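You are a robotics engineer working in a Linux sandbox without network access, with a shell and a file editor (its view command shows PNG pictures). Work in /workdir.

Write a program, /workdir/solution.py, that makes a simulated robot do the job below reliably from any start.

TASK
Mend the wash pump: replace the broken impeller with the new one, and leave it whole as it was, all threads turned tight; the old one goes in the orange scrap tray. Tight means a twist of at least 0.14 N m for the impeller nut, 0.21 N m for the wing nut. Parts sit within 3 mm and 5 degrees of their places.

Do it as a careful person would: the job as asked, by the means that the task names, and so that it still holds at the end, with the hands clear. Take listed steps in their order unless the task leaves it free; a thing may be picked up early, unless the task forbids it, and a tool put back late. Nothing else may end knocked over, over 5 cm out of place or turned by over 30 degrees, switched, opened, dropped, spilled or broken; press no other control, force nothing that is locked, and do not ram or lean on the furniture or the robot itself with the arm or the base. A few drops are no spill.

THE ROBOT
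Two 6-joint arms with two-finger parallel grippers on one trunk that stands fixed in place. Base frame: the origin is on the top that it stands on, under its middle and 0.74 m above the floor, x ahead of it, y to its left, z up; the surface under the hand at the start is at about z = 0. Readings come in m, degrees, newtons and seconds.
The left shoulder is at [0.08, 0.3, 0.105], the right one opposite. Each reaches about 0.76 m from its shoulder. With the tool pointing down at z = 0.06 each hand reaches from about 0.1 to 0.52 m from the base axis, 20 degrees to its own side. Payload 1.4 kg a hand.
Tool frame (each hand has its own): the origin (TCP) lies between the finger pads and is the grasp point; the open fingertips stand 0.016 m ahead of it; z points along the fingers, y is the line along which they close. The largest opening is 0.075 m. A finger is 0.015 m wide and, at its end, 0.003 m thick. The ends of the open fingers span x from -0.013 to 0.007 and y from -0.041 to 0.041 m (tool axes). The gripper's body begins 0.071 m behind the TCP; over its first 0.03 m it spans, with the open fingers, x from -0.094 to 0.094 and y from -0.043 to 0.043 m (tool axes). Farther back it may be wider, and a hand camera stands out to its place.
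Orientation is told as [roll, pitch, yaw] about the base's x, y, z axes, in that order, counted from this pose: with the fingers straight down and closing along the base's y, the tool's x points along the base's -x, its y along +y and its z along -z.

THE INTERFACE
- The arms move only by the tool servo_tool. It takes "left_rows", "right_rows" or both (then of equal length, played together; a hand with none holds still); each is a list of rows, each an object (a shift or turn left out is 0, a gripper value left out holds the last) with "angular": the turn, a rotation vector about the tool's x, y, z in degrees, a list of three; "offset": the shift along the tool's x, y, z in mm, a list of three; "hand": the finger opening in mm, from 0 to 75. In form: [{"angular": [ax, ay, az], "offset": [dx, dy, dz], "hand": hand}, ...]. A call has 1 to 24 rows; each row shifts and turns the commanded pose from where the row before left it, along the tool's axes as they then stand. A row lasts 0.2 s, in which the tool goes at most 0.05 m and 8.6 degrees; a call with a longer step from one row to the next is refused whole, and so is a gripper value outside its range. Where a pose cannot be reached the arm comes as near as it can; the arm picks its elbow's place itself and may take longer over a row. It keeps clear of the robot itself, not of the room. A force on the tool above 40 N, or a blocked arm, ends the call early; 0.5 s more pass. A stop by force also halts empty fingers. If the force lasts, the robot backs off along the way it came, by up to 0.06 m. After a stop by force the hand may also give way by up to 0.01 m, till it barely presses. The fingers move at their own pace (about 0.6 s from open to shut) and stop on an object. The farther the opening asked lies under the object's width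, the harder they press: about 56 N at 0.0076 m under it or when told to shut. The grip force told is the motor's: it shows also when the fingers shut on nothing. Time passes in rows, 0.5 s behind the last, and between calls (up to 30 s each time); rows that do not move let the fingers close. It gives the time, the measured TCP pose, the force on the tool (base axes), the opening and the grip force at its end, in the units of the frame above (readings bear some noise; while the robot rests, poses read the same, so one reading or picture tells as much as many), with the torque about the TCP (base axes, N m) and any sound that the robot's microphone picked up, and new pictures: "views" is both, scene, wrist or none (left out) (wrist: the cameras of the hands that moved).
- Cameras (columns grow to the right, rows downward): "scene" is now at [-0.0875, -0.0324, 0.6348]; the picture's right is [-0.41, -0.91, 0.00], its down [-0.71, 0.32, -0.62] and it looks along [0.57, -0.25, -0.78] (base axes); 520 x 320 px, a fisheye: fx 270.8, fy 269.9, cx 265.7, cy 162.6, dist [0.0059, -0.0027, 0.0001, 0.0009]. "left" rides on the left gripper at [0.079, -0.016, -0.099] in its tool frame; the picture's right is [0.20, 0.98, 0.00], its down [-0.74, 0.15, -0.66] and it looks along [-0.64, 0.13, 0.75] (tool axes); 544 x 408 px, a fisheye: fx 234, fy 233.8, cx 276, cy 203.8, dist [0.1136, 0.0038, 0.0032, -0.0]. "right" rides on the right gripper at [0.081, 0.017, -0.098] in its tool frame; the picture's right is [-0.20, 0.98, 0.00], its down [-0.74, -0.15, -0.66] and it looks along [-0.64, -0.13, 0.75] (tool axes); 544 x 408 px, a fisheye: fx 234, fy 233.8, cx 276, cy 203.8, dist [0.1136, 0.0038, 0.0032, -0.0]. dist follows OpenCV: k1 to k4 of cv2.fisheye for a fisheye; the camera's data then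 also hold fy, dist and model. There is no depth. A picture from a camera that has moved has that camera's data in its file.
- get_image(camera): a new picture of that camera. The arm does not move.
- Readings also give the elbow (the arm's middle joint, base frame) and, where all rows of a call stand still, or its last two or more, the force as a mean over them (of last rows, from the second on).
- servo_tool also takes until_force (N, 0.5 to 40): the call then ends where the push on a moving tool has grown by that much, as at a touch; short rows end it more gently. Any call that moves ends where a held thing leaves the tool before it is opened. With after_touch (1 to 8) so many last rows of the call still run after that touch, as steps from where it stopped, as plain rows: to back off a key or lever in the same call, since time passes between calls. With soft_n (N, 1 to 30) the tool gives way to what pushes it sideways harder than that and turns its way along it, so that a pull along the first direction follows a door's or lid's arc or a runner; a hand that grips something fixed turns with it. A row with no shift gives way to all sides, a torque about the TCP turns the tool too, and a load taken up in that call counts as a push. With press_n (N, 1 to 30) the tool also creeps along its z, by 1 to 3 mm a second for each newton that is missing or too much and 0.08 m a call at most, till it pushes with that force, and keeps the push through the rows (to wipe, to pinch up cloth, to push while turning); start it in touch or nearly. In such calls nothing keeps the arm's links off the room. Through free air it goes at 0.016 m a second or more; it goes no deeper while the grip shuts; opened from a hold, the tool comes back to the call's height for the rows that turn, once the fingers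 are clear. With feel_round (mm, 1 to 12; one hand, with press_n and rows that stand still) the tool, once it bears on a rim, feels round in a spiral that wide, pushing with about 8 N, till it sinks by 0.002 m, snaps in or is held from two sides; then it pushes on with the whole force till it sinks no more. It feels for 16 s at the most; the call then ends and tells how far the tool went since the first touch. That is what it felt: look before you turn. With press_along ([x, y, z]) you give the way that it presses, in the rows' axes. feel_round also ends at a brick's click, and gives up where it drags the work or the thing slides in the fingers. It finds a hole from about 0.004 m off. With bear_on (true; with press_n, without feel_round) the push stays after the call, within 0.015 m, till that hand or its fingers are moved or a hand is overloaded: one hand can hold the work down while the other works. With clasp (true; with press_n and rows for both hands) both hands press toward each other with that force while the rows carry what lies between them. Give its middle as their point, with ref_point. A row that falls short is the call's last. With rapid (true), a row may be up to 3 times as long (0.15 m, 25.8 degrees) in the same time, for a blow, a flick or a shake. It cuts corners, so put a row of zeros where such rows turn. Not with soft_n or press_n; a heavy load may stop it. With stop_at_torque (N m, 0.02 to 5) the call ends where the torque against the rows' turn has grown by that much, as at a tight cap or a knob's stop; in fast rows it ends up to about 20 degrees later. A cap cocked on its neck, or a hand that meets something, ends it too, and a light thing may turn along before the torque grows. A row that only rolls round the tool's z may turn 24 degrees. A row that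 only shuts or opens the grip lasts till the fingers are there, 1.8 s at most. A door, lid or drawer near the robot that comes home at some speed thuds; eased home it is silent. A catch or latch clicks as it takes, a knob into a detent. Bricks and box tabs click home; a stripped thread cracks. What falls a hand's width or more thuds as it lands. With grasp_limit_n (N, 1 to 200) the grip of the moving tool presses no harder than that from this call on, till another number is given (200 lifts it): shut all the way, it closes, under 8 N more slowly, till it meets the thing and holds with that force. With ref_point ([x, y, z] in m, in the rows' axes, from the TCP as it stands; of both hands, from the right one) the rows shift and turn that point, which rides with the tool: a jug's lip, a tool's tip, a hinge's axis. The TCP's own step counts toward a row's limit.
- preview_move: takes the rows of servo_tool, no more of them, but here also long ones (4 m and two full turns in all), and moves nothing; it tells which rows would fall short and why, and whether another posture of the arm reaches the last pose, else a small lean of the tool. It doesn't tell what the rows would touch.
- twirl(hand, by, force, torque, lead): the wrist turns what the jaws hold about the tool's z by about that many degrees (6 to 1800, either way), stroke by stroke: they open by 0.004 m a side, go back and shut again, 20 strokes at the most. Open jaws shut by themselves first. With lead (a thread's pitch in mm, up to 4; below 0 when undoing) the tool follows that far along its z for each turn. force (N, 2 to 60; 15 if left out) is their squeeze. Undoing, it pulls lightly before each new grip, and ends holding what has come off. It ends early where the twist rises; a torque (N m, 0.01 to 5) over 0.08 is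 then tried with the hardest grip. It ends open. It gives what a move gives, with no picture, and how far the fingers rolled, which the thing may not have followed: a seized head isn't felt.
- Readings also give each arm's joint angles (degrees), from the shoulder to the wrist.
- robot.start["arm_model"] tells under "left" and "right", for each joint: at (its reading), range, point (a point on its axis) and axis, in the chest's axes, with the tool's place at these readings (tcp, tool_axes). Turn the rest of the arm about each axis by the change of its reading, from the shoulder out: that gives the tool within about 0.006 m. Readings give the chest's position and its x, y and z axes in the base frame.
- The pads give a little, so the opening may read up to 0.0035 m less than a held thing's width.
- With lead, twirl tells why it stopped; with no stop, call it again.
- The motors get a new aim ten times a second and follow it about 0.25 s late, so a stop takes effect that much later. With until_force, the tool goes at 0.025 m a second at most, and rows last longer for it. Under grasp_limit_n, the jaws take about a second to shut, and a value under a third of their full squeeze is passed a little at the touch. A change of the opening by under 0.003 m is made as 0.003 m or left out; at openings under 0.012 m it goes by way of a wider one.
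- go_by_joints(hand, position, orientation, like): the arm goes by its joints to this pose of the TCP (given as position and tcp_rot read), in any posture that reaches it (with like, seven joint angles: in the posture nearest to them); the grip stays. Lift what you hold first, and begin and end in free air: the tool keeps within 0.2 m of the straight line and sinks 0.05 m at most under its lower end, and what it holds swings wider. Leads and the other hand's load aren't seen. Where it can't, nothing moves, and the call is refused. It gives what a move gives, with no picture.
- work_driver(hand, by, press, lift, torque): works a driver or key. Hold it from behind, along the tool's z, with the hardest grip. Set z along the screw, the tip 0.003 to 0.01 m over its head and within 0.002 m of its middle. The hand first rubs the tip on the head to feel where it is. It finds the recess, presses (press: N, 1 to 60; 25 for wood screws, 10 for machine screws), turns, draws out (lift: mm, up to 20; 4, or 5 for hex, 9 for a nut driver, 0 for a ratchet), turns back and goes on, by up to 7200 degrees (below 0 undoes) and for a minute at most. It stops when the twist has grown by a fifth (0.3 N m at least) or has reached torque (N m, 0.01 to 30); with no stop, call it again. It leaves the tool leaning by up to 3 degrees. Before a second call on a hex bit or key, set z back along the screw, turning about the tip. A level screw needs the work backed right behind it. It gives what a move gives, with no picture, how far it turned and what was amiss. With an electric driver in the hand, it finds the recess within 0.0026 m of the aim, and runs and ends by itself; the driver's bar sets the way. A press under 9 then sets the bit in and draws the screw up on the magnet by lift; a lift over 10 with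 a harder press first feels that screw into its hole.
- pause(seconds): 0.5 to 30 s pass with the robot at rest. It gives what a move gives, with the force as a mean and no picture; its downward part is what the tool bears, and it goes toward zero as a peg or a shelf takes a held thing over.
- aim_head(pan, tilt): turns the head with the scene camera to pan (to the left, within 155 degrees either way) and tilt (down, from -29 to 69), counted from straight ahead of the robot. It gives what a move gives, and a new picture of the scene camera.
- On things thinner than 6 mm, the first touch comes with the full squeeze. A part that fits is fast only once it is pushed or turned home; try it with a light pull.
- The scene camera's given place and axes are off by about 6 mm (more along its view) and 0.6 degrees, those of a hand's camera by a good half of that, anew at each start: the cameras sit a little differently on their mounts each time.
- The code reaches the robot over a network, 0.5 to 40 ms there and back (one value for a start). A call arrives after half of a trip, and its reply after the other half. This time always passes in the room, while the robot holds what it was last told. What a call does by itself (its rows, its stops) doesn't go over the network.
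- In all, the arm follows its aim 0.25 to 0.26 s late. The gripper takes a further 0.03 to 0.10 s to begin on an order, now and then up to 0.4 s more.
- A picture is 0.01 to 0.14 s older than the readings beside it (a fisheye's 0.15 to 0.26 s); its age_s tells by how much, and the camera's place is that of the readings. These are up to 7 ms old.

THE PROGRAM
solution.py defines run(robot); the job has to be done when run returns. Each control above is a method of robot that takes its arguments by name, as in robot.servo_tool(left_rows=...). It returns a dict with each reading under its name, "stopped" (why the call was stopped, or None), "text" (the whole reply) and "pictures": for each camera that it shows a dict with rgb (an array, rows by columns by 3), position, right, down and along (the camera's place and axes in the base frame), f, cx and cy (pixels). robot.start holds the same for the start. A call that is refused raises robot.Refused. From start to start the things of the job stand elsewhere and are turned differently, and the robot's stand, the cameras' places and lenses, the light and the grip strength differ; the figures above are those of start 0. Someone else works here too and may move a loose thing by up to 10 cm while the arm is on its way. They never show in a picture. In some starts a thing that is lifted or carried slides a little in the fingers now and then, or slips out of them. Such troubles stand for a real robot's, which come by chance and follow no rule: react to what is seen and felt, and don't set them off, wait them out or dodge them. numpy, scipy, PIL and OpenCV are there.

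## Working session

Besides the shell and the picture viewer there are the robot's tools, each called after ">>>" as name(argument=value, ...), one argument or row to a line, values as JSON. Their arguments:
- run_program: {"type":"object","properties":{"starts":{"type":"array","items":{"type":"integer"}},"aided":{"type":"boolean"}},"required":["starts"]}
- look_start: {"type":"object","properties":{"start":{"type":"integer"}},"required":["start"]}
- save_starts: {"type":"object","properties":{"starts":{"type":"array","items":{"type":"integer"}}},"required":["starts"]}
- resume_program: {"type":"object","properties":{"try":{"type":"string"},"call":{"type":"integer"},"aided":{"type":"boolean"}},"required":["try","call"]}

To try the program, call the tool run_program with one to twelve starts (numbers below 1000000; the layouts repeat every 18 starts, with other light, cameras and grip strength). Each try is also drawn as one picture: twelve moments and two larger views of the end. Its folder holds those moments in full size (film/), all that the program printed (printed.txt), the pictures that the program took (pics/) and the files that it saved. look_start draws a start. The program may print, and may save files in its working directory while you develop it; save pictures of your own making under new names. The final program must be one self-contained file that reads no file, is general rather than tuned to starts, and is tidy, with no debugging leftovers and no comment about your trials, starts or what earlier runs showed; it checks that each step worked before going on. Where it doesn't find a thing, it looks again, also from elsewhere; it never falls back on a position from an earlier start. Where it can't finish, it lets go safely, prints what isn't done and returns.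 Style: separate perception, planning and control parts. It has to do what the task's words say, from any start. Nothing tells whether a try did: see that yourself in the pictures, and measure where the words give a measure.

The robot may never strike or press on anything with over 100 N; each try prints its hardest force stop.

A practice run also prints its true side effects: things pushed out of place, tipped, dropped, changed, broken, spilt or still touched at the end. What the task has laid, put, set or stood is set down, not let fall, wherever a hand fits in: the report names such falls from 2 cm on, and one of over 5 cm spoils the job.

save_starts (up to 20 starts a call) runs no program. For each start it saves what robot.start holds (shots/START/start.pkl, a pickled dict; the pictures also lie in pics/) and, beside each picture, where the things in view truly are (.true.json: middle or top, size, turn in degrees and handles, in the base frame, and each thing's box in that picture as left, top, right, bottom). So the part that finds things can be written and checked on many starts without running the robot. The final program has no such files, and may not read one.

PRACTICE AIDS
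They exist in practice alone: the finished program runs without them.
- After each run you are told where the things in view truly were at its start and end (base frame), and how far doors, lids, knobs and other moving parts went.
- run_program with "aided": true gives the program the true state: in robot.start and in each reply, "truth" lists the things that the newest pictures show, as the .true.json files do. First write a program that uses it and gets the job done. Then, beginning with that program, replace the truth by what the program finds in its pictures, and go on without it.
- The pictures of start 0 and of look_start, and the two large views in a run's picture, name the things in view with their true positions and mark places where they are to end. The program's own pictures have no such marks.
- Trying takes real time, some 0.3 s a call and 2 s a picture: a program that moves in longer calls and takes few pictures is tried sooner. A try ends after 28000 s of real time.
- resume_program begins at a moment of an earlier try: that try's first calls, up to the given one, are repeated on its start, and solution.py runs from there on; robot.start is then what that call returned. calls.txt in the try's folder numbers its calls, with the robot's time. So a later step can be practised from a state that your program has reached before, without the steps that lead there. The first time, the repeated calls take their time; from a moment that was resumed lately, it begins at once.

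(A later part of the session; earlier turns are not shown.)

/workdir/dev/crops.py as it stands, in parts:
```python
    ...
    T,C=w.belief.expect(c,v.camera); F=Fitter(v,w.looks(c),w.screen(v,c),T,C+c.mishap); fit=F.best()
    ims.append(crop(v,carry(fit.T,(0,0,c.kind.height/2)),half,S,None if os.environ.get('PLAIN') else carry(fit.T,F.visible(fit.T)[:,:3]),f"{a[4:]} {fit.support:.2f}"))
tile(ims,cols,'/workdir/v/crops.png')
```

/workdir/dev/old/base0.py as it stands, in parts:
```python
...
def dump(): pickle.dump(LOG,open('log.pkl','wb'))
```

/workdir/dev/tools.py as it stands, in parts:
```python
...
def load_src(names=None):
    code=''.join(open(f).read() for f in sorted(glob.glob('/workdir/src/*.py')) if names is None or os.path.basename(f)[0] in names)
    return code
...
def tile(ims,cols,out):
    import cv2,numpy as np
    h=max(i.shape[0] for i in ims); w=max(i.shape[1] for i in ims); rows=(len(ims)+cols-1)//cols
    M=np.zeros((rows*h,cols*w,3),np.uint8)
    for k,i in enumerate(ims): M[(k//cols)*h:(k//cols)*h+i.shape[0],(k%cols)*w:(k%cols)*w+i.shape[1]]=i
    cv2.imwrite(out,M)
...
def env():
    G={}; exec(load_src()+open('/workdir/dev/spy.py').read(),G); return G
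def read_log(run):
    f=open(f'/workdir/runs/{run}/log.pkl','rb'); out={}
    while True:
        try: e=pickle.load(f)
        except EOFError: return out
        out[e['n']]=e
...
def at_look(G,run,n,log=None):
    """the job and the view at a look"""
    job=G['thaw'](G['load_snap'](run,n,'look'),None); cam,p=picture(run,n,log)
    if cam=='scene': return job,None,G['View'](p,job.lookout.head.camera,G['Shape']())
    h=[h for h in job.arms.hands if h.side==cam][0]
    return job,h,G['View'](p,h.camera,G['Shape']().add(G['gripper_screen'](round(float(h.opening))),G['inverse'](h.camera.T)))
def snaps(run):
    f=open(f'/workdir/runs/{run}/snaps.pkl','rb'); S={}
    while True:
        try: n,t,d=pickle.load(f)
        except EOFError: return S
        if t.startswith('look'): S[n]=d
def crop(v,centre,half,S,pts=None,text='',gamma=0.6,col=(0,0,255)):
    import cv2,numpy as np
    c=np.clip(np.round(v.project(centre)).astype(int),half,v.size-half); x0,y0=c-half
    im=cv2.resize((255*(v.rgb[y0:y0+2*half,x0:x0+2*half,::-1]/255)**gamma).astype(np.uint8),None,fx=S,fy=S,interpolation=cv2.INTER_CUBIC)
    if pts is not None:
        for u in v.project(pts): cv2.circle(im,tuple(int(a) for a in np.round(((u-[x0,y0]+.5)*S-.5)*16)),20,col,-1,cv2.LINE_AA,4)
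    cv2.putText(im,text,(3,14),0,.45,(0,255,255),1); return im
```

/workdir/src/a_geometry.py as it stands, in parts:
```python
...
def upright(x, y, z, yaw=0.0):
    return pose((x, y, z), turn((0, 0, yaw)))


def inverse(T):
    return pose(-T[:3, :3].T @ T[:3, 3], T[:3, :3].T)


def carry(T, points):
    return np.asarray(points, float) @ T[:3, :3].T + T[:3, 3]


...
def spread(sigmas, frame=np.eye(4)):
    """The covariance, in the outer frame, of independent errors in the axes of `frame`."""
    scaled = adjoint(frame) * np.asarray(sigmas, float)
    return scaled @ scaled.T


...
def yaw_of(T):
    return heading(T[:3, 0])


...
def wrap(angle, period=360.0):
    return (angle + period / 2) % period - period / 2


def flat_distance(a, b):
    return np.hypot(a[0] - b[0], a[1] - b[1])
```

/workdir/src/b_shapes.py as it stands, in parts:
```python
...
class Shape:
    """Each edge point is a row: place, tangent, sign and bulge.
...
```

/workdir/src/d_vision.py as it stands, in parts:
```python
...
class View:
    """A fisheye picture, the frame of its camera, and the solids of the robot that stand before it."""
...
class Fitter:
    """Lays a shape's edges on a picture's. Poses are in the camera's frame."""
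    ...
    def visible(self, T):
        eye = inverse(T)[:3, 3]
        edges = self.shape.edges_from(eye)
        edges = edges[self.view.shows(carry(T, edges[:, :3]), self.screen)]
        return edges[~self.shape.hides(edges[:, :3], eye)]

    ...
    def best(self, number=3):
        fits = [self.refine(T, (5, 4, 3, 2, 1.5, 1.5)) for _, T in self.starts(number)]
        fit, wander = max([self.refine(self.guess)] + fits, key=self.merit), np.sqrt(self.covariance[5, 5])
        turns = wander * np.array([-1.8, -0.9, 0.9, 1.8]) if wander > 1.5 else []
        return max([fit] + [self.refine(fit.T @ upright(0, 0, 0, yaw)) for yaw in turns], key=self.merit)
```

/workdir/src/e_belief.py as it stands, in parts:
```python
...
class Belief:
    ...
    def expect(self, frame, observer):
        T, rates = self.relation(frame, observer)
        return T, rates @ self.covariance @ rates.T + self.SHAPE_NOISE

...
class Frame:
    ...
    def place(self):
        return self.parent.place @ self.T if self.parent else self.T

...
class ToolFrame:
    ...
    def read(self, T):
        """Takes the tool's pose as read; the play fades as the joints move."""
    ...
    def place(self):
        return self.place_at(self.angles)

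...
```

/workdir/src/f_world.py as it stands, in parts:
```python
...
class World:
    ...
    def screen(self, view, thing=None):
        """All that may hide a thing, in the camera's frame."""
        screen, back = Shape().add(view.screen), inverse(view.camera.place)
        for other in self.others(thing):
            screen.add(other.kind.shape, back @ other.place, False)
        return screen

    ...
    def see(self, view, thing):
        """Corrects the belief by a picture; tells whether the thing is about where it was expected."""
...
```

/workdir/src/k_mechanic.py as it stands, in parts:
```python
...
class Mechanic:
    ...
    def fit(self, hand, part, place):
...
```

```bash
cd /workdir; ls runs/012_start23; cat /tmp/held.py; for s in 18 19 23 24 30 33; do grep -A1 "see@.* wing nut" runs/012_start$s/trace.txt | grep -B1 inhand | grep -v '^--' | sed -E 's/ +/ /g; s/ col.*//; s/ see@//; s/wing nut ok//' | paste - - | cut -c1-220 | head -6; done
```

```text
calls.txt
film
film.png
log.pkl
pics
printed.txt
snaps.pkl
solution.py
trace.txt
import os; os.environ['OMP_NUM_THREADS']='1'
import sys,re; sys.path.insert(0,'/workdir/dev'); from tools import *
G=env(); globals().update(G); out={}
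for s in (18,19,23,24,33,30):
    run=f'012_start{s}'; L=read_log(run); S=snaps(run); G['load_snap']=lambda r,n,t:S[n]; last=None; seen=set()
    for n,k in re.findall(r'see@(\d+) ([a-z ]+?) (?:ok|NO)',open(f'runs/{run}/trace.txt').read()):
        n=int(n)
        if k in('motor','scrap tray') or n>400: continue
        job,h,v=at_look(G,run,n,L); w=job.world; c=h.load
        if c is None: last=None; continue
        if last is not None and last[0]==k:   # carry the new estimate on
            c.T=last[1]; w.belief.remap(c.slot,np.zeros((6,6))); w.belief.loosen(c.slot,last[2])
        T,C=w.belief.expect(c,v.camera); a=Fitter(v,c.kind.shape,w.screen(v,c),T,C).best(); b=Fitter(v,c.kind.shape,w.screen(v,c),T,C+c.mishap).best()
        before=c.T.copy(); w.belief.absorb(c,v.camera,a); last=(k,c.T.copy(),w.belief.covariance[c.slot,c.slot].copy())
        B=v.camera.T@b.T
        out.setdefault(k,[]).append(f"{s}:{n} {a.support:.2f}/{b.support:.2f}"+(f" !! {carry(c.T,c.kind.tips*UP).round(1)}->{carry(B,c.kind.tips*UP).round(1)} tilt {np.degrees(c.T[:2,2]).round(0)}->{np.degrees(B[:2,2]).round(0)}" if b.support>a.support+.07 else ''))
for k,l in out.items(): print(k,len(l),' | '.join(x for x in l if '!!' in x or k=='impeller nut'),'\n')
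85  0.57 n45 d[ 0.7 0.3 -0.6 -0.2 0.3 -1. ] / 0.70 n35 d[ 1.5 0.6 -0.7 0.9 -4.1 -0.6]	 at [ 322.5 -100.2 139.7] yaw -72.9 tilt 3.9 offseat [ 0.19 -1.3 29.74] inhand [ 1.1 -0.1 16.8] | true [ 320. -100. 140.] yaw 107.0 ti
87  0.67 n39 d[-0.2 -0.1 -0.1 -0.3 -0.1 -0.1] / 0.69 n39 d[-0.5 -0.3 -0.4 -0.9 0.1 -0. ]	 at [ 364. -250.2 44.1] yaw 169.2 tilt 0.7 inhand [ 0.9 -0.1 16.9] | true [ 361. -253. 43.] yaw -11.0 tilt 5
141  0.46 n40 d[-0.7 -0.2 0.8 0.3 -1.4 -0.1] / 0.50 n40 d[-0.6 -0.3 0.5 0.1 -2.3 -0.3]	 at [228. -50.5 141.7] yaw -54.0 tilt 1.4 offseat [ 0.39 -0.23 31.61] inhand [ 0.5 -0. 14. ] | true [225. -51. 141.] yaw 126.0 tilt 1
144  0.60 n43 d[ 0.1 0. -0.2 -0.1 0.1 -0.1] / 0.69 n38 d[-0.5 -0.3 -1.2 -0.4 0.8 -0.8]	 at [ 364.2 -309.6 42.3] yaw 158.3 tilt 0.5 inhand [ 0.5 -0. 14.1] | true [ 362. -312. 41.] yaw -22.0 tilt 1
195  0.51 n40 d[ 0.2 0.1 -0.1 0.1 -0.9 -2.3] / 0.55 n38 d[ 0.3 0. -1. 0.2 -2.2 -2.4]	 at [ 227.8 -149.6 139.9] yaw -70.1 tilt 0.7 offseat [-0.58 -1.25 29.86] inhand [ 0.9 0. 14.3] | true [ 226. -150. 139.] yaw 110.0 tilt
198  0.55 n40 d[ 0.1 0. -0.1 0. -0. -0. ] / 0.63 n38 d[ 0.3 0.1 -1.1 1.1 -2.2 -0.5]	 at [ 363.8 -371.3 42.2] yaw 145.4 tilt 0.1 inhand [ 0.9 0. 14.3] | true [ 361. -374. 40.] yaw -35.0 tilt 1
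85  0.47 n42 d[ 0.9 0.2 -1.2 -0.1 0.7 0. ] / 0.56 n39 d[ 1.1 0.4 -1.5 0.8 -3.3 0.7]	 at [322.4 -3.1 140.1] yaw -61.6 tilt 5.3 offseat [ 0.99 -3.22 30.09] inhand [ 1.6 0.1 14.5] | true [321. -4. 138.] yaw 118.0 tilt 6 off
87  0.59 n39 d[ 0. 0. -0.1 -0.1 0.1 -0.3] / 0.60 n39 d[ 0.1 0. -0.1 -0. -0. -0.4]	 at [ 361.6 -163. 43. ] yaw -176.1 tilt 0.3 inhand [ 1.6 0.1 14.6] | true [ 361. -164. 43.] yaw 4.0 tilt 1
136  0.68 n35 d[-0.2 -0.1 0.3 0.4 -1.7 0.7] / 0.71 n36 d[ 0.3 0. 0.4 0.7 -3. 1.1]	 at [228.6 46.6 138.8] yaw -166.0 tilt 2.0 offseat [ 2.73 -2.3 28.79] inhand [-0.5 0. 16.1] | true [228. 47. 138.] yaw 13.0 tilt 1 offseat
138  0.79 n36 d[ 0.1 0. -0. 0.2 -0.7 0.3] / 0.82 n36 d[ 0.6 0.1 0.1 0.3 -1.8 0.6]	 at [365.7 152.9 45.2] yaw 135.8 tilt 0.5 inhand [-0.4 0. 16.1] | true [365. 154. 44.] yaw -46.0 tilt 2
192  0.49 n40 d[-0. 0.1 0.2 0.1 -0.6 -1.9] / 0.52 n39 d[ 1. 0.4 -0.2 1.2 -4.1 -1.4]	 at [226.9 -48.1 141.2] yaw -55.2 tilt 0.7 offseat [ 0.96 0.36 31.15] inhand [ 0.1 -0. 14.4] | true [226. -48. 140.] yaw 125.0 tilt 1 of
195  0.43 n41 d[ 0.3 0.2 -0.3 0. -0.5 0.2] / 0.63 n41 d[ 0.4 0.1 -0.9 -0.6 -0.1 0.6]	 at [ 362.2 -220.4 43.2] yaw 174.0 tilt 0.9 inhand [ 0.5 0. 15.3] | true [ 363. -222. 40.] yaw -6.0 tilt 6
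82  0.67 n37 d[ 0.2 0.1 -0.2 0.2 -1.3 -0.8] / 0.79 n37 d[ 1. 0.3 -0.9 1.5 -4.6 0.3]	 at [320.6 45.3 137.8] yaw -153.9 tilt 5.6 offseat [-0.04 -1.86 27.87] inhand [ 1.4 0. 16.2] | true [319. 47. 138.] yaw 24.0 tilt 2 offs
84  0.70 n37 d[-0.1 -0.1 -0. -0.2 0.3 -0.2] / 0.75 n37 d[ 0. -0.2 0.7 -1.3 1.6 -0.7]	 at [380.5 185.2 43.3] yaw 140.8 tilt 0.1 inhand [ 1.3 0.1 16.2] | true [377. 187. 43.] yaw -41.0 tilt 5
133  0.69 n40 d[-0.4 -0.1 0.3 0.4 -1.8 -1.1] / 0.78 n42 d[ 0. 0. -0.6 1.5 -5.1 -0.2]	 at [225.8 97.2 141.4] yaw -161.9 tilt 1.9 offseat [-0.34 0.93 31.34] inhand [ 0.7 -0. 15.1] | true [225. 100. 140.] yaw 17.0 tilt 1 of
135  0.72 n40 d[ 0. -0. 0. -0.1 -0.4 0.1] / 0.78 n41 d[ 0.4 0.1 -0.8 0.8 -2.8 0.7]	 at [365.5 261.5 44.8] yaw 151.7 tilt 0.4 inhand [ 0.7 -0. 15.1] | true [364. 264. 43.] yaw -29.0 tilt 2
187  0.54 n41 d[ 0.2 0.3 0.1 -0. -0.7 -0. ] / 0.59 n38 d[ 1.4 0.6 -0.3 1. -4.2 0.3]	 at [227.5 1.3 139.8] yaw -49.1 tilt 0.5 offseat [ 1.06 1.87 29.69] inhand [ 0.5 -0.1 18.6] | true [227. 3. 140.] yaw 131.0 tilt 1 offse
189  0.55 n43 d[ 0.3 0.1 -0.3 0.1 -0.4 0.1] / 0.67 n43 d[-0.2 -0.2 -0.8 -0.8 1.8 -0. ]	 at [ 364.8 -130.2 45. ] yaw -170.6 tilt 2.4 inhand [ 0.4 0. 19.5] | true [ 363. -131. 46.] yaw 9.0 tilt 2
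85  0.63 n40 d[ 0.6 0.3 -0.7 -0.1 -0. -0.1] / 0.68 n40 d[ 1.8 0.8 -0.4 1.2 -3.6 0.9]	 at [321.7 0.6 138.2] yaw -61.5 tilt 2.4 offseat [ 1.84 0.93 28.18] inhand [ 1.4 -0. 17.7] | true [322. 0. 138.] yaw 119.0 tilt 2 offse
87  0.61 n41 d[-0. -0.1 -0.1 -0.1 0.2 0.2] / 0.62 n42 d[-0.7 -0.3 -0.7 -0.6 1.2 0.1]	 at [ 365.2 -160.3 45.5] yaw -175.4 tilt 0.6 inhand [ 1.3 -0. 17.7] | true [ 363. -162. 47.] yaw 5.0 tilt 1
138  0.59 n37 d[-1.2 -0.5 1.1 0.2 -0.3 -1.1] / 0.66 n37 d[-1. -0.3 1.1 0.9 -3.6 0.3]	 at [225.8 48.3 141.9] yaw -167.7 tilt 0.7 offseat [ 0.71 -0.18 31.91] inhand [-0.1 0. 14.3] | true [227. 49. 142.] yaw 12.0 tilt 1 off
140  0.64 n36 d[-0.1 -0.1 0.1 -0.1 0.1 0. ] / 0.78 n36 d[ 0.5 0. -0.5 1. -4.6 1.8]	 at [366.1 154.6 42.3] yaw 135.4 tilt 4.4 inhand [ 0.1 0.1 14.8] | true [367. 158. 43.] yaw -47.0 tilt 0
194  0.51 n42 d[ 0.4 0.1 -0.4 0.2 -0.6 0.1] / 0.58 n40 d[ 0.3 0. -1.2 0.3 -1.9 0.2]	 at [226.4 -47.4 140.1] yaw -53.4 tilt 0.6 offseat [ 1.32 1.63 30.1 ] inhand [ 0.2 0. 13.6] | true [227. -48. 139.] yaw 126.0 tilt 1 off
197  0.62 n42 d[ 0.2 0.2 -0.1 -0.1 0.1 -0.1] / 0.61 n41 d[ 0.6 0.2 0. -0.5 -0.2 -0.2]	 at [ 364.5 -220.8 41.8] yaw 174.9 tilt 0.2 inhand [ 0.3 -0. 13.7] | true [ 364. -222. 40.] yaw -6.0 tilt 5
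86  0.62 n42 d[ 0.2 0.1 -0.1 -0.2 0.3 0.1] / 0.71 n36 d[ 0.6 0.3 0. 0.4 -3.4 0.5]	 at [321.4 -98.2 139.8] yaw -72.4 tilt 0.6 offseat [ 1.44 2.03 29.8 ] inhand [ 0.9 -0. 13.8] | true [322. -99. 141.] yaw 107.0 tilt 1 offs
88  0.50 n43 d[-0.1 -0. 0.1 -0.2 0.2 -0.2] / 0.69 n40 d[ 0.7 0.3 0.6 0.5 -4.1 0.3]	 at [ 378. -249.8 41.3] yaw 169.5 tilt 3.9 inhand [ 1.4 -0.1 13.1] | true [ 376. -252. 41.] yaw -11.0 tilt 0
141  0.48 n42 d[-0.5 -0. 0.6 0.2 -1.4 -0. ] / 0.46 n35 d[ 0. -0.1 0.7 1. -3.2 -1.3]	 at [226.2 -50. 140.8] yaw -53.8 tilt 1.5 offseat [ 0.97 2.28 30.76] inhand [ 0.8 -0.1 14.9] | true [226. -48. 140.] yaw 126.0 tilt 0 of
144  0.62 n42 d[ 0.1 0.1 -0. 0. -0.3 -0. ] / 0.69 n41 d[ 0.4 0.1 -0.7 0.3 -2.4 0.2]	 at [ 379.5 -308.5 43.3] yaw 158.4 tilt 0.1 inhand [ 0.9 -0.1 14.9] | true [ 377. -311. 42.] yaw -22.0 tilt 2
197  0.66 n41 d[-0.2 0.1 0.4 0.1 -1.2 -0.6] / 0.59 n36 d[ 1. 0.3 -0.5 1. -4.4 -0.4]	 at [ 225.2 -149.5 139.9] yaw -68.7 tilt 1.2 offseat [-0.93 0.78 29.83] inhand [ 0.4 -0.1 17.4] | true [ 225. -149. 139.] yaw 111.0 tilt
200  0.66 n41 d[ 0.2 0.1 -0.1 0.1 -0.3 0. ] / 0.78 n40 d[ 0.5 0.1 -1.2 0.6 -2.3 0.1]	 at [ 374.2 -372.2 45.2] yaw 147.1 tilt 2.4 inhand [ 0.7 0. 18.6] | true [ 371. -373. 44.] yaw -33.0 tilt 1
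82  0.68 n38 d[ 0.3 0.1 -0.1 0.2 -0.8 -1. ] / 0.78 n39 d[ 1.3 0.5 -0.1 1.4 -4.1 0.1]	 at [317.2 47.6 139.3] yaw -155.6 tilt 1.1 offseat [-2.61 0.53 29.43] inhand [ 0.9 0. 16.1] | true [317. 51. 139.] yaw 24.0 tilt 1 offs
84  0.70 n39 d[ 0.1 0.1 -0.1 0.2 -0.6 0.2] / 0.75 n39 d[ 0.7 0.3 -0.4 1.3 -2.9 0.9]	 at [362.7 200.5 42.7] yaw 140.5 tilt 0.4 inhand [ 1. 0. 16.2] | true [361. 203. 42.] yaw -41.0 tilt 1
133  0.68 n39 d[-0.2 -0. 0.1 0.2 -0.6 -1.2] / 0.75 n39 d[ 0.5 0.1 -0.3 1. -4.1 -0.1]	 at [223.4 96.8 140.6] yaw -162.2 tilt 0.8 offseat [-2.29 0.79 30.64] inhand [ 1. -0. 15.7] | true [225. 101. 139.] yaw 17.0 tilt 1 off
135  0.68 n39 d[-0. 0. -0. 0.1 -0.3 0. ] / 0.77 n39 d[ 0.5 0.2 -0.8 1.1 -3.6 0.9]	 at [361.7 277. 44.4] yaw 154.4 tilt 0.3 inhand [ 1. -0. 15.8] | true [361. 278. 41.] yaw -27.0 tilt 1
190  0.72 n44 d[-0.2 0.1 0.3 0.3 -1.5 0.3] / 0.71 n44 d[ 0.1 0.1 0.2 0.3 -2.7 0.5]	 at [225. -1.2 140.8] yaw -48.6 tilt 1.5 offseat [-1.27 0.32 30.69] inhand [ 0.4 -0.1 17.7] | true [226. 1. 141.] yaw 131.0 tilt 1 offsea
192  0.63 n44 d[ 0.3 0. -0.2 0. -0.4 0.1] / 0.65 n43 d[ 1. 0.2 -0.6 0.8 -3.3 0.6]	 at [ 363.6 -129.2 43.6] yaw -170.1 tilt 0.4 inhand [ 0.6 -0. 17.8] | true [ 363. -131. 43.] yaw 9.0 tilt 2
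```

```bash
cd /workdir; cat src/b_shapes.py | sed -n 1,137p; cat > /tmp/wn.py <<'E'
import os; os.environ['OMP_NUM_THREADS']='1'
import sys,re; sys.path.insert(0,'/workdir/dev'); from tools import *
G=env(); globals().update(G); ims=[]
for a in sys.argv[1:]:
    run,n=a.split(':'); n=int(n); run=run.replace('s','_start')
    job,h,v=at_look(G,run,n); w=job.world; c=h.load
    T,C=w.belief.expect(c,v.camera); F=Fitter(v,c.kind.shape,w.screen(v,c),T,C); fit=F.best()
    for pts in (None,carry(fit.T,F.visible(fit.T)[:,:3])):
        ims.append(crop(v,carry(fit.T,(0,0,c.kind.height/2)),36,5,pts,f"{a[4:]} {fit.support:.2f}"))
tile(ims,4,'/workdir/v/crops.png')
E
python3 /tmp/wn.py 012s23:133 012s24:140 012s30:133 012s19:195 012s33:88 012s18:141
```

```text
# ======================================================================================
# Perception: shapes. A shape has edges to be looked for and solids that hide edges.
# ======================================================================================

class Tube:
    """A round solid along the z of `frame`, with or without a bore."""

    def __init__(self, frame, radius, low, high, bore=0.0):
        self.frame, self.radius, self.low, self.high, self.bore = frame, radius, low, high, bore

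    def moved(self, T):
        return Tube(T @ self.frame, self.radius, self.low, self.high, self.bore)

    def hides(self, points, eye):
        back = inverse(self.frame)
        start = carry(back, points)
        ray = carry(back, eye) - start
        length = np.linalg.norm(ray, axis=1)
        ray /= length[:, None]
        rise = np.where(np.abs(ray[:, 2]) < 1e-9, 1e-9, ray[:, 2])
        ends = (self.low - start[:, 2]) / rise, (self.high - start[:, 2]) / rise
        near, far = np.maximum(np.minimum(*ends), 0), np.minimum(np.maximum(*ends), length)
        a = (ray[:, :2] ** 2).sum(1) + 1e-12
        b = (start[:, :2] * ray[:, :2]).sum(1)
        c = (start[:, :2] ** 2).sum(1)

        def inside(radius):
            root = np.sqrt(np.maximum(b * b - a * (c - radius ** 2), 0))
            return np.maximum(np.minimum((root - b) / a, far) - np.maximum((-root - b) / a, near), 0)

        return inside(self.radius - 0.15) - (inside(self.bore + 0.15) if self.bore else 0) > 0.3

    def distance(self, points):
        local = carry(inverse(self.frame), points)
        radial = np.hypot(local[:, 0], local[:, 1])
        out = np.maximum(radial - self.radius, self.bore - radial if self.bore else -np.inf)
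        over = np.maximum(local[:, 2] - self.high, self.low - local[:, 2])
        return np.hypot(np.maximum(out, 0), np.maximum(over, 0)) + np.minimum(np.maximum(out, over), 0)


class Block:
    """A convex solid, given by its faces as rows of outward normal and offset."""

    def __init__(self, faces):
        self.faces = faces

    @classmethod
    def around(cls, corners, margin=0.0):
        return cls(np.unique(ConvexHull(corners).equations.round(6), axis=0) - [0, 0, 0, margin])

    def moved(self, T):
        return Block(self.faces @ inverse(T))

    def hides(self, points, eye):
        start = points @ self.faces[:, :3].T + self.faces[:, 3] + 0.15
        rate = (eye - points) @ self.faces[:, :3].T
        rate = np.where(np.abs(rate) < 1e-9, 1e-9, rate)
        cross = -start / rate
        near = np.where(rate < 0, cross, 0).max(1)
        far = np.where(rate > 0, cross, 1).min(1)
        return (far - near) * np.linalg.norm(eye - points, axis=1) > 0.3

    def distance(self, points):
        return (points @ self.faces[:, :3].T + self.faces[:, 3]).max(1)


def box_corners(xs, ys, zs):
    return np.array([(x, y, z) for x in xs for y in ys for z in zs], float)


class Shape:
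    """Each edge point is a row: place, tangent, sign and bulge.

    The sign is +1 where the edge's left side (a ring's inside) is the brighter, 0 where either may be.
    An edge with a bulge is a flank of a round bar of that radius, so it shifts with the point of view.
    """

    def __init__(self):
        self.edges, self.solids = np.zeros((0, 8)), []

    def curve(self, points, tangents, sign=0, bulge=0.0):
        rows = np.c_[points, np.broadcast_to(tangents, points.shape), np.full(len(points), sign)]
        for side in ((-1, 1) if bulge else (0,)):
            self.edges = np.vstack([self.edges, np.c_[rows, np.full(len(points), side * bulge)]])
        return self

    def ring(self, radius, z, count, sign=0, bulge=0.0, frame=np.eye(4)):
        angles = np.linspace(0, 2 * np.pi, count, endpoint=False)
        cos, sin, flat = np.cos(angles), np.sin(angles), np.zeros(count)
        points = carry(frame, np.c_[radius * cos, radius * sin, flat + z])
        return self.curve(points, np.c_[-sin, cos, flat] @ frame[:3, :3].T, sign, bulge)

    def line(self, a, b, count, sign=0, bulge=0.0):
        a, b = np.asarray(a, float), np.asarray(b, float)
        points = a + (b - a) * ((np.arange(count) + 0.5) / count)[:, None]
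        return self.curve(points, (b - a) / np.linalg.norm(b - a), sign, bulge)

    def outline(self, corners, count, sign=0):
        for a, b in zip(corners, np.roll(corners, -1, axis=0)):
            self.line(a, b, count, sign)
        return self

    def tube(self, radius, low, high, count=0, bore=0.0, frame=np.eye(4)):
        """A round solid; with a count, its two flanks are edges too."""
        self.solids.append(Tube(frame, radius, low, high, bore))
        return self.line(*carry(frame, [low * UP, high * UP]), count, bulge=radius) if count else self

    def block(self, corners, margin=0.0):
        self.solids.append(Block.around(corners, margin))
        return self

    def add(self, other, T=np.eye(4), edges=True):
        self.solids += [solid.moved(T) for solid in other.solids]
        if edges:
            rows = np.c_[carry(T, other.edges[:, :3]), other.edges[:, 3:6] @ T[:3, :3].T, other.edges[:, 6:]]
            self.edges = np.vstack([self.edges, rows])
        return self

    def edges_from(self, eye):
        points, tangents, bulge = self.edges[:, :3], self.edges[:, 3:6], self.edges[:, 7:]
        aside = np.cross(tangents, eye - points)
        distance = np.linalg.norm(aside, axis=1, keepdims=True) + 1e-9
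        aside /= distance
        facing = np.minimum(np.abs(bulge) / distance, 1)
        flanks = np.abs(bulge) * facing * np.cross(aside, tangents) + bulge * np.sqrt(1 - facing ** 2) * aside
        return np.c_[points + flanks, self.edges[:, 3:7]]

    def hides(self, points, eye):
        hidden = np.zeros(len(points), bool)
        for solid in self.solids:
            hidden |= solid.hides(points, eye)
        return hidden

    def distance(self, points):
        return np.min([solid.distance(points) for solid in self.solids] + [np.full(len(points), 1e3)], axis=0)

Traceback (most recent call last):
  File "/tmp/wn.py", line 6, in <module>
    job,h,v=at_look(G,run,n); w=job.world; c=h.load
            ~~~~~~~^^^^^^^^^
  File "/workdir/dev/tools.py", line 78, in at_look
    job=G['thaw'](G['load_snap'](run,n,'look'),None); cam,p=picture(run,n,log)
  File "<string>", line 1966, in thaw
EOFError: Ran out of input
```

View /workdir/v/crops.png

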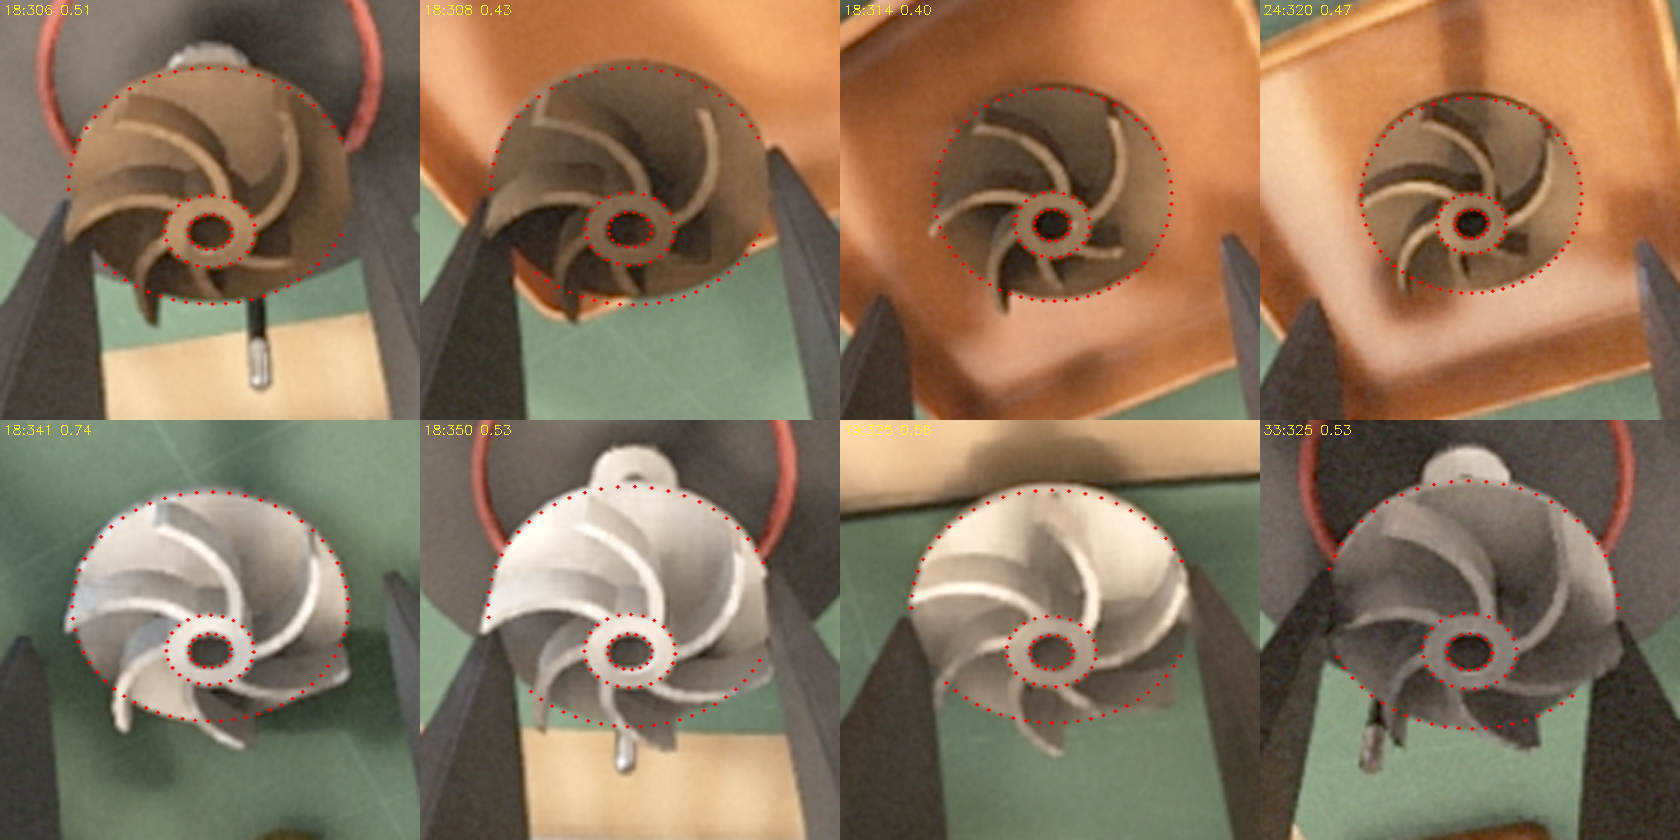

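```bash
cd /workdir; python3 /tmp/wn.py 012s23:133 012s24:140 012s33:133 012s19:195 012s30:88 012s18:141
```

```text
(no output)
```

View /workdir/v/crops.png

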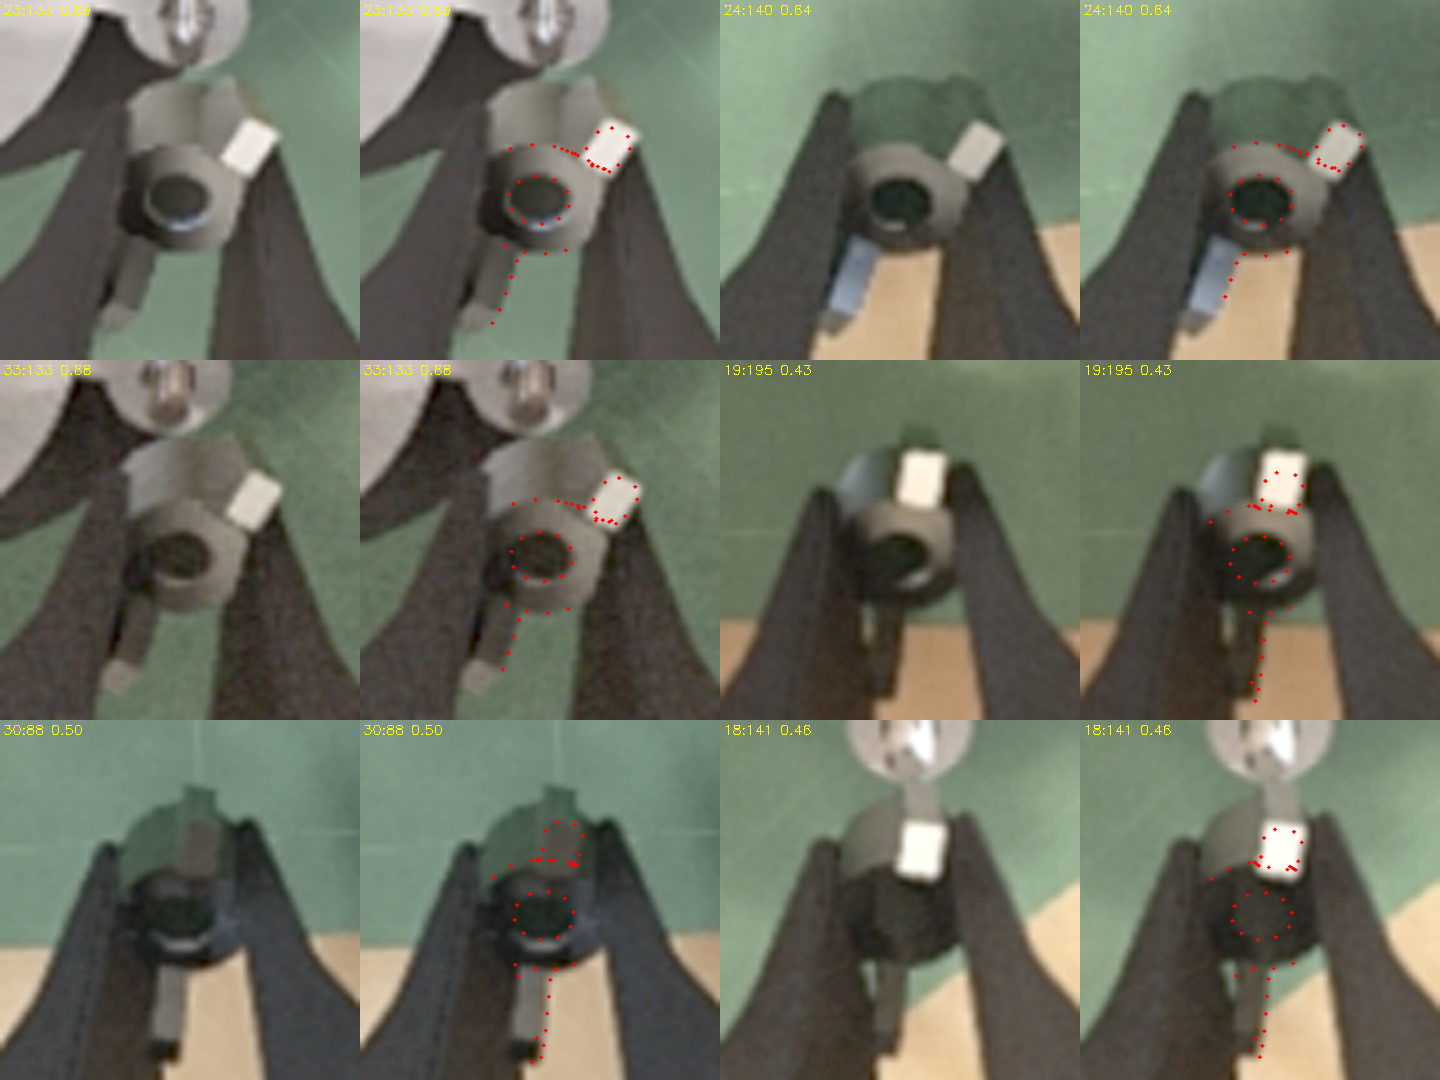

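```bash
cd /workdir; cat > /tmp/wn_items.py <<'E'
import os; os.environ['OMP_NUM_THREADS']='1'
import sys,re; sys.path.insert(0,'/workdir/dev'); from tools import *
G=env(); globals().update(G); items=[]
for s in (18,19,23,24,30,33):
    run=f'012_start{s}'; L=read_log(run); S=snaps(run); G['load_snap']=lambda r,n,t:S[n]
    for n in sorted(S):
        if n>215 or n<30: continue
        job,h,v=at_look(G,run,n,L)
        if h is None: continue
        w=job.world
        for c in w.nuts:
            if np.linalg.norm(c.position-h.place[:3,3])>70: continue
            tr=[t for t in L[n]['r'].get('truth',[]) if t['name']=='wing nut']
            if not tr: continue
            t=min(tr,key=lambda t:flat_distance(np.array(t['centre'])*1000,c.position))
            kind='held' if c.held else 'pump' if c.parent is w.pump else 'board'
            if kind=='pump': w.see(v,w.pump)
            P=c.place; P=P@upright(0,0,0,wrap(t['yaw']-yaw_of(P),180))
            if t['tilt']>1: continue
            P=upright(*P[:3,3],yaw_of(P))
            T=inverse(v.camera.place)@P
            sd={'held':(1,.5,2,1,1,2),'pump':(.4,.4,.5,.3,.3,2),'board':(1.5,1.5,1,.4,.4,2)}[kind]
            items.append(dict(view=v,T=T,cov=spread(sd),screen=w.screen(v,c),tag=f'{s}:{n} {kind}',kind=kind))
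print(len(items),[sum(i['kind']==k for i in items) for k in ('held','pump','board')])
out=[dict(rgb=i['view'].rgb,focal=i['view'].focal,centre=i['view'].centre,warp=i['view'].warp,T=i['T'],cov=i['cov'],tag=i['tag'],kind=i['kind'],screen=[(type(s).__name__,s.__dict__) for s in i['screen'].solids]) for i in items]
pickle.dump(out,open('/tmp/wn_items.pkl','wb'))
E
time python3 /tmp/wn_items.py
cat > /tmp/wn_load.py <<'E'
import os; os.environ['OMP_NUM_THREADS']='1'
import sys,re; sys.path.insert(0,'/workdir/dev'); from tools import *
G=env(); globals().update(G)
def load(path='/tmp/wn_items.pkl'):
    items=[]
    for o in pickle.load(open(path,'rb')):
        v=View(dict(f=o['focal'][0],fy=o['focal'][1],cx=o['centre'][0],cy=o['centre'][1],dist=o['warp'][:4][::-1],rgb=o['rgb']),None,None)
        sc=Shape()
        for name,d in o['screen']:
            s=object.__new__(G[name]); s.__dict__.update(d); sc.solids.append(s)
        items.append(dict(view=v,T=o['T'],cov=o['cov'],screen=sc,tag=o['tag'],kind=o['kind']))
    return items
E
cat > /tmp/wn_show.py <<'E'
exec(open('/tmp/wn_load.py').read())
items=load(); ims=[]
sel=[i for i in items if i['kind']=='pump'][1::9][:8]+[i for i in items if i['kind']=='board'][::4][:4]
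for it in sel:
    ims.append(crop(it['view'],carry(it['T'],(0,0,10)),34,5,None,it['tag']))
tile(ims,4,'/workdir/v/crops.png')
E
python3 /tmp/wn_show.py
```

```text
Traceback (most recent call last):
  File "/tmp/wn_items.py", line 17, in <module>
    if kind=='pump': w.see(v,w.pump)
                     ~~~~~^^^^^^^^^^
  File "<string>", line 2015, in <lambda>
  File "<string>", line 2054, in _see
AttributeError: 'NoneType' object has no attribute 'n'

real	0m1.251s
user	0m1.172s
sys	0m0.061s
Traceback (most recent call last):
  File "/tmp/wn_show.py", line 2, in <module>
    items=load(); ims=[]
  File "<string>", line 6, in load
FileNotFoundError: [Errno 2] No such file or directory: '/tmp/wn_items.pkl'
```

View /workdir/v/crops.png

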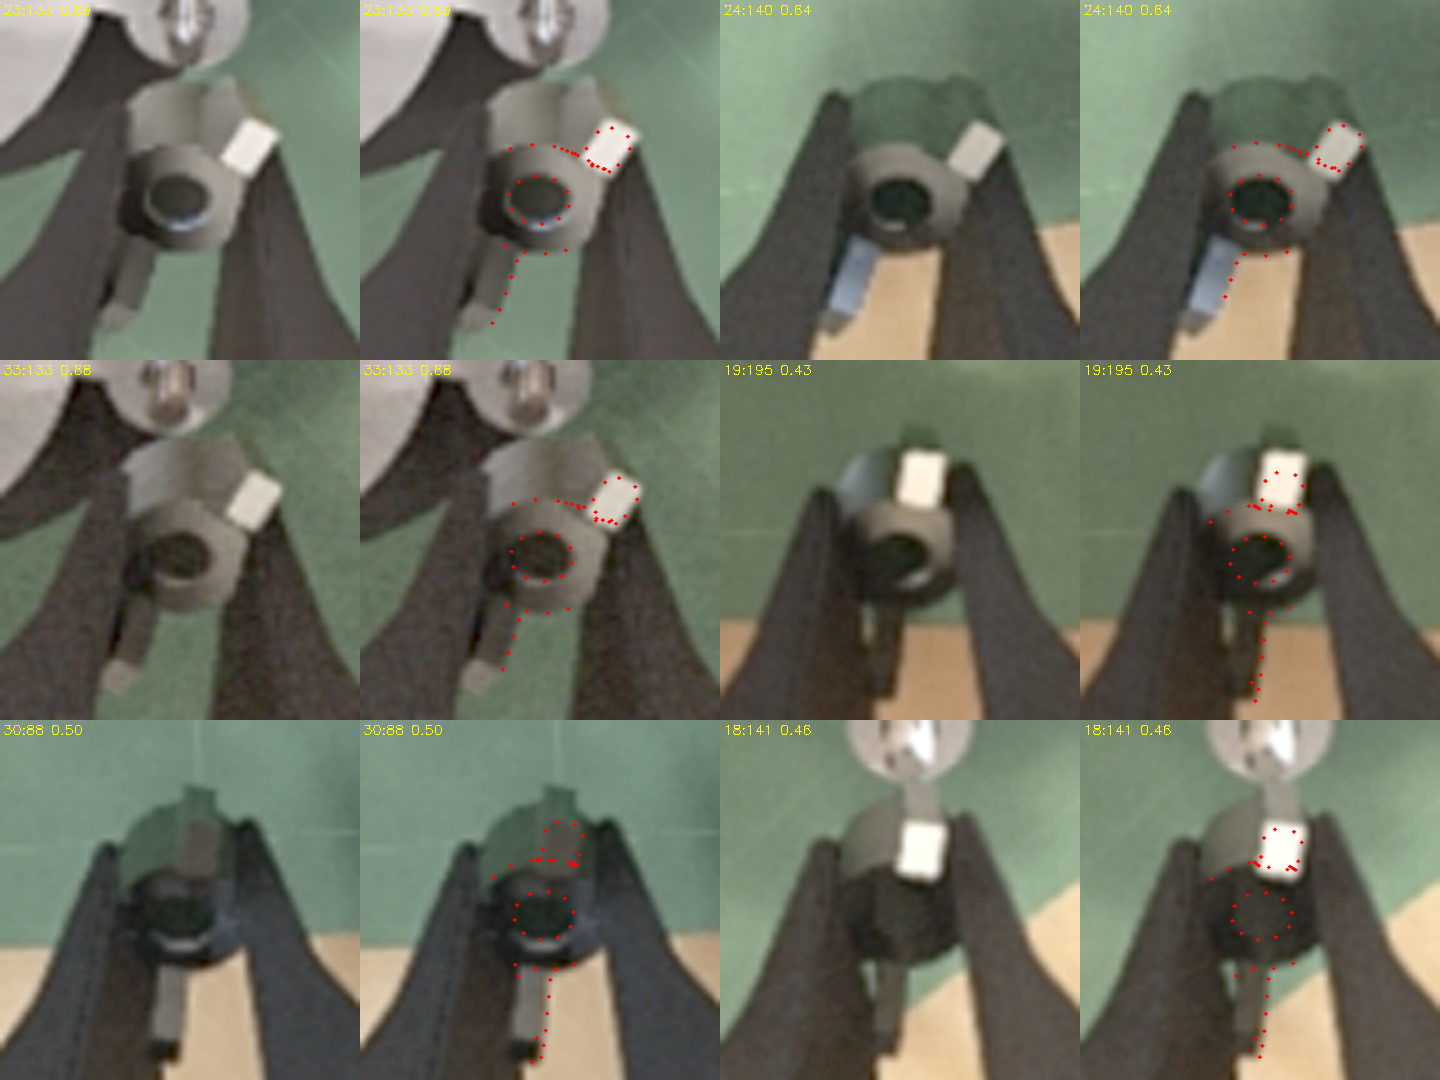

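```bash
cd /workdir; sed -i "s/^def env():\n//" dev/tools.py; python3 - <<'E'
s=open('dev/tools.py').read()
s=s.replace("G={}; exec(load_src()+open('/workdir/dev/spy.py').read(),G); return G","G={}; exec(load_src()+open('/workdir/dev/spy.py').read(),G)\n    G['SPY']=type('S',(),dict(n=0,t=0,true=lambda s,t:'',snap=lambda s,t:None))(); G['JOB']=None\n    return G")
open('dev/tools.py','w').write(s)
E
time python3 /tmp/wn_items.py && python3 /tmp/wn_show.py && echo done
```

```text
150 [24, 108, 18]
done
real	0m47.172s
user	0m43.609s
sys	0m2.920s
```

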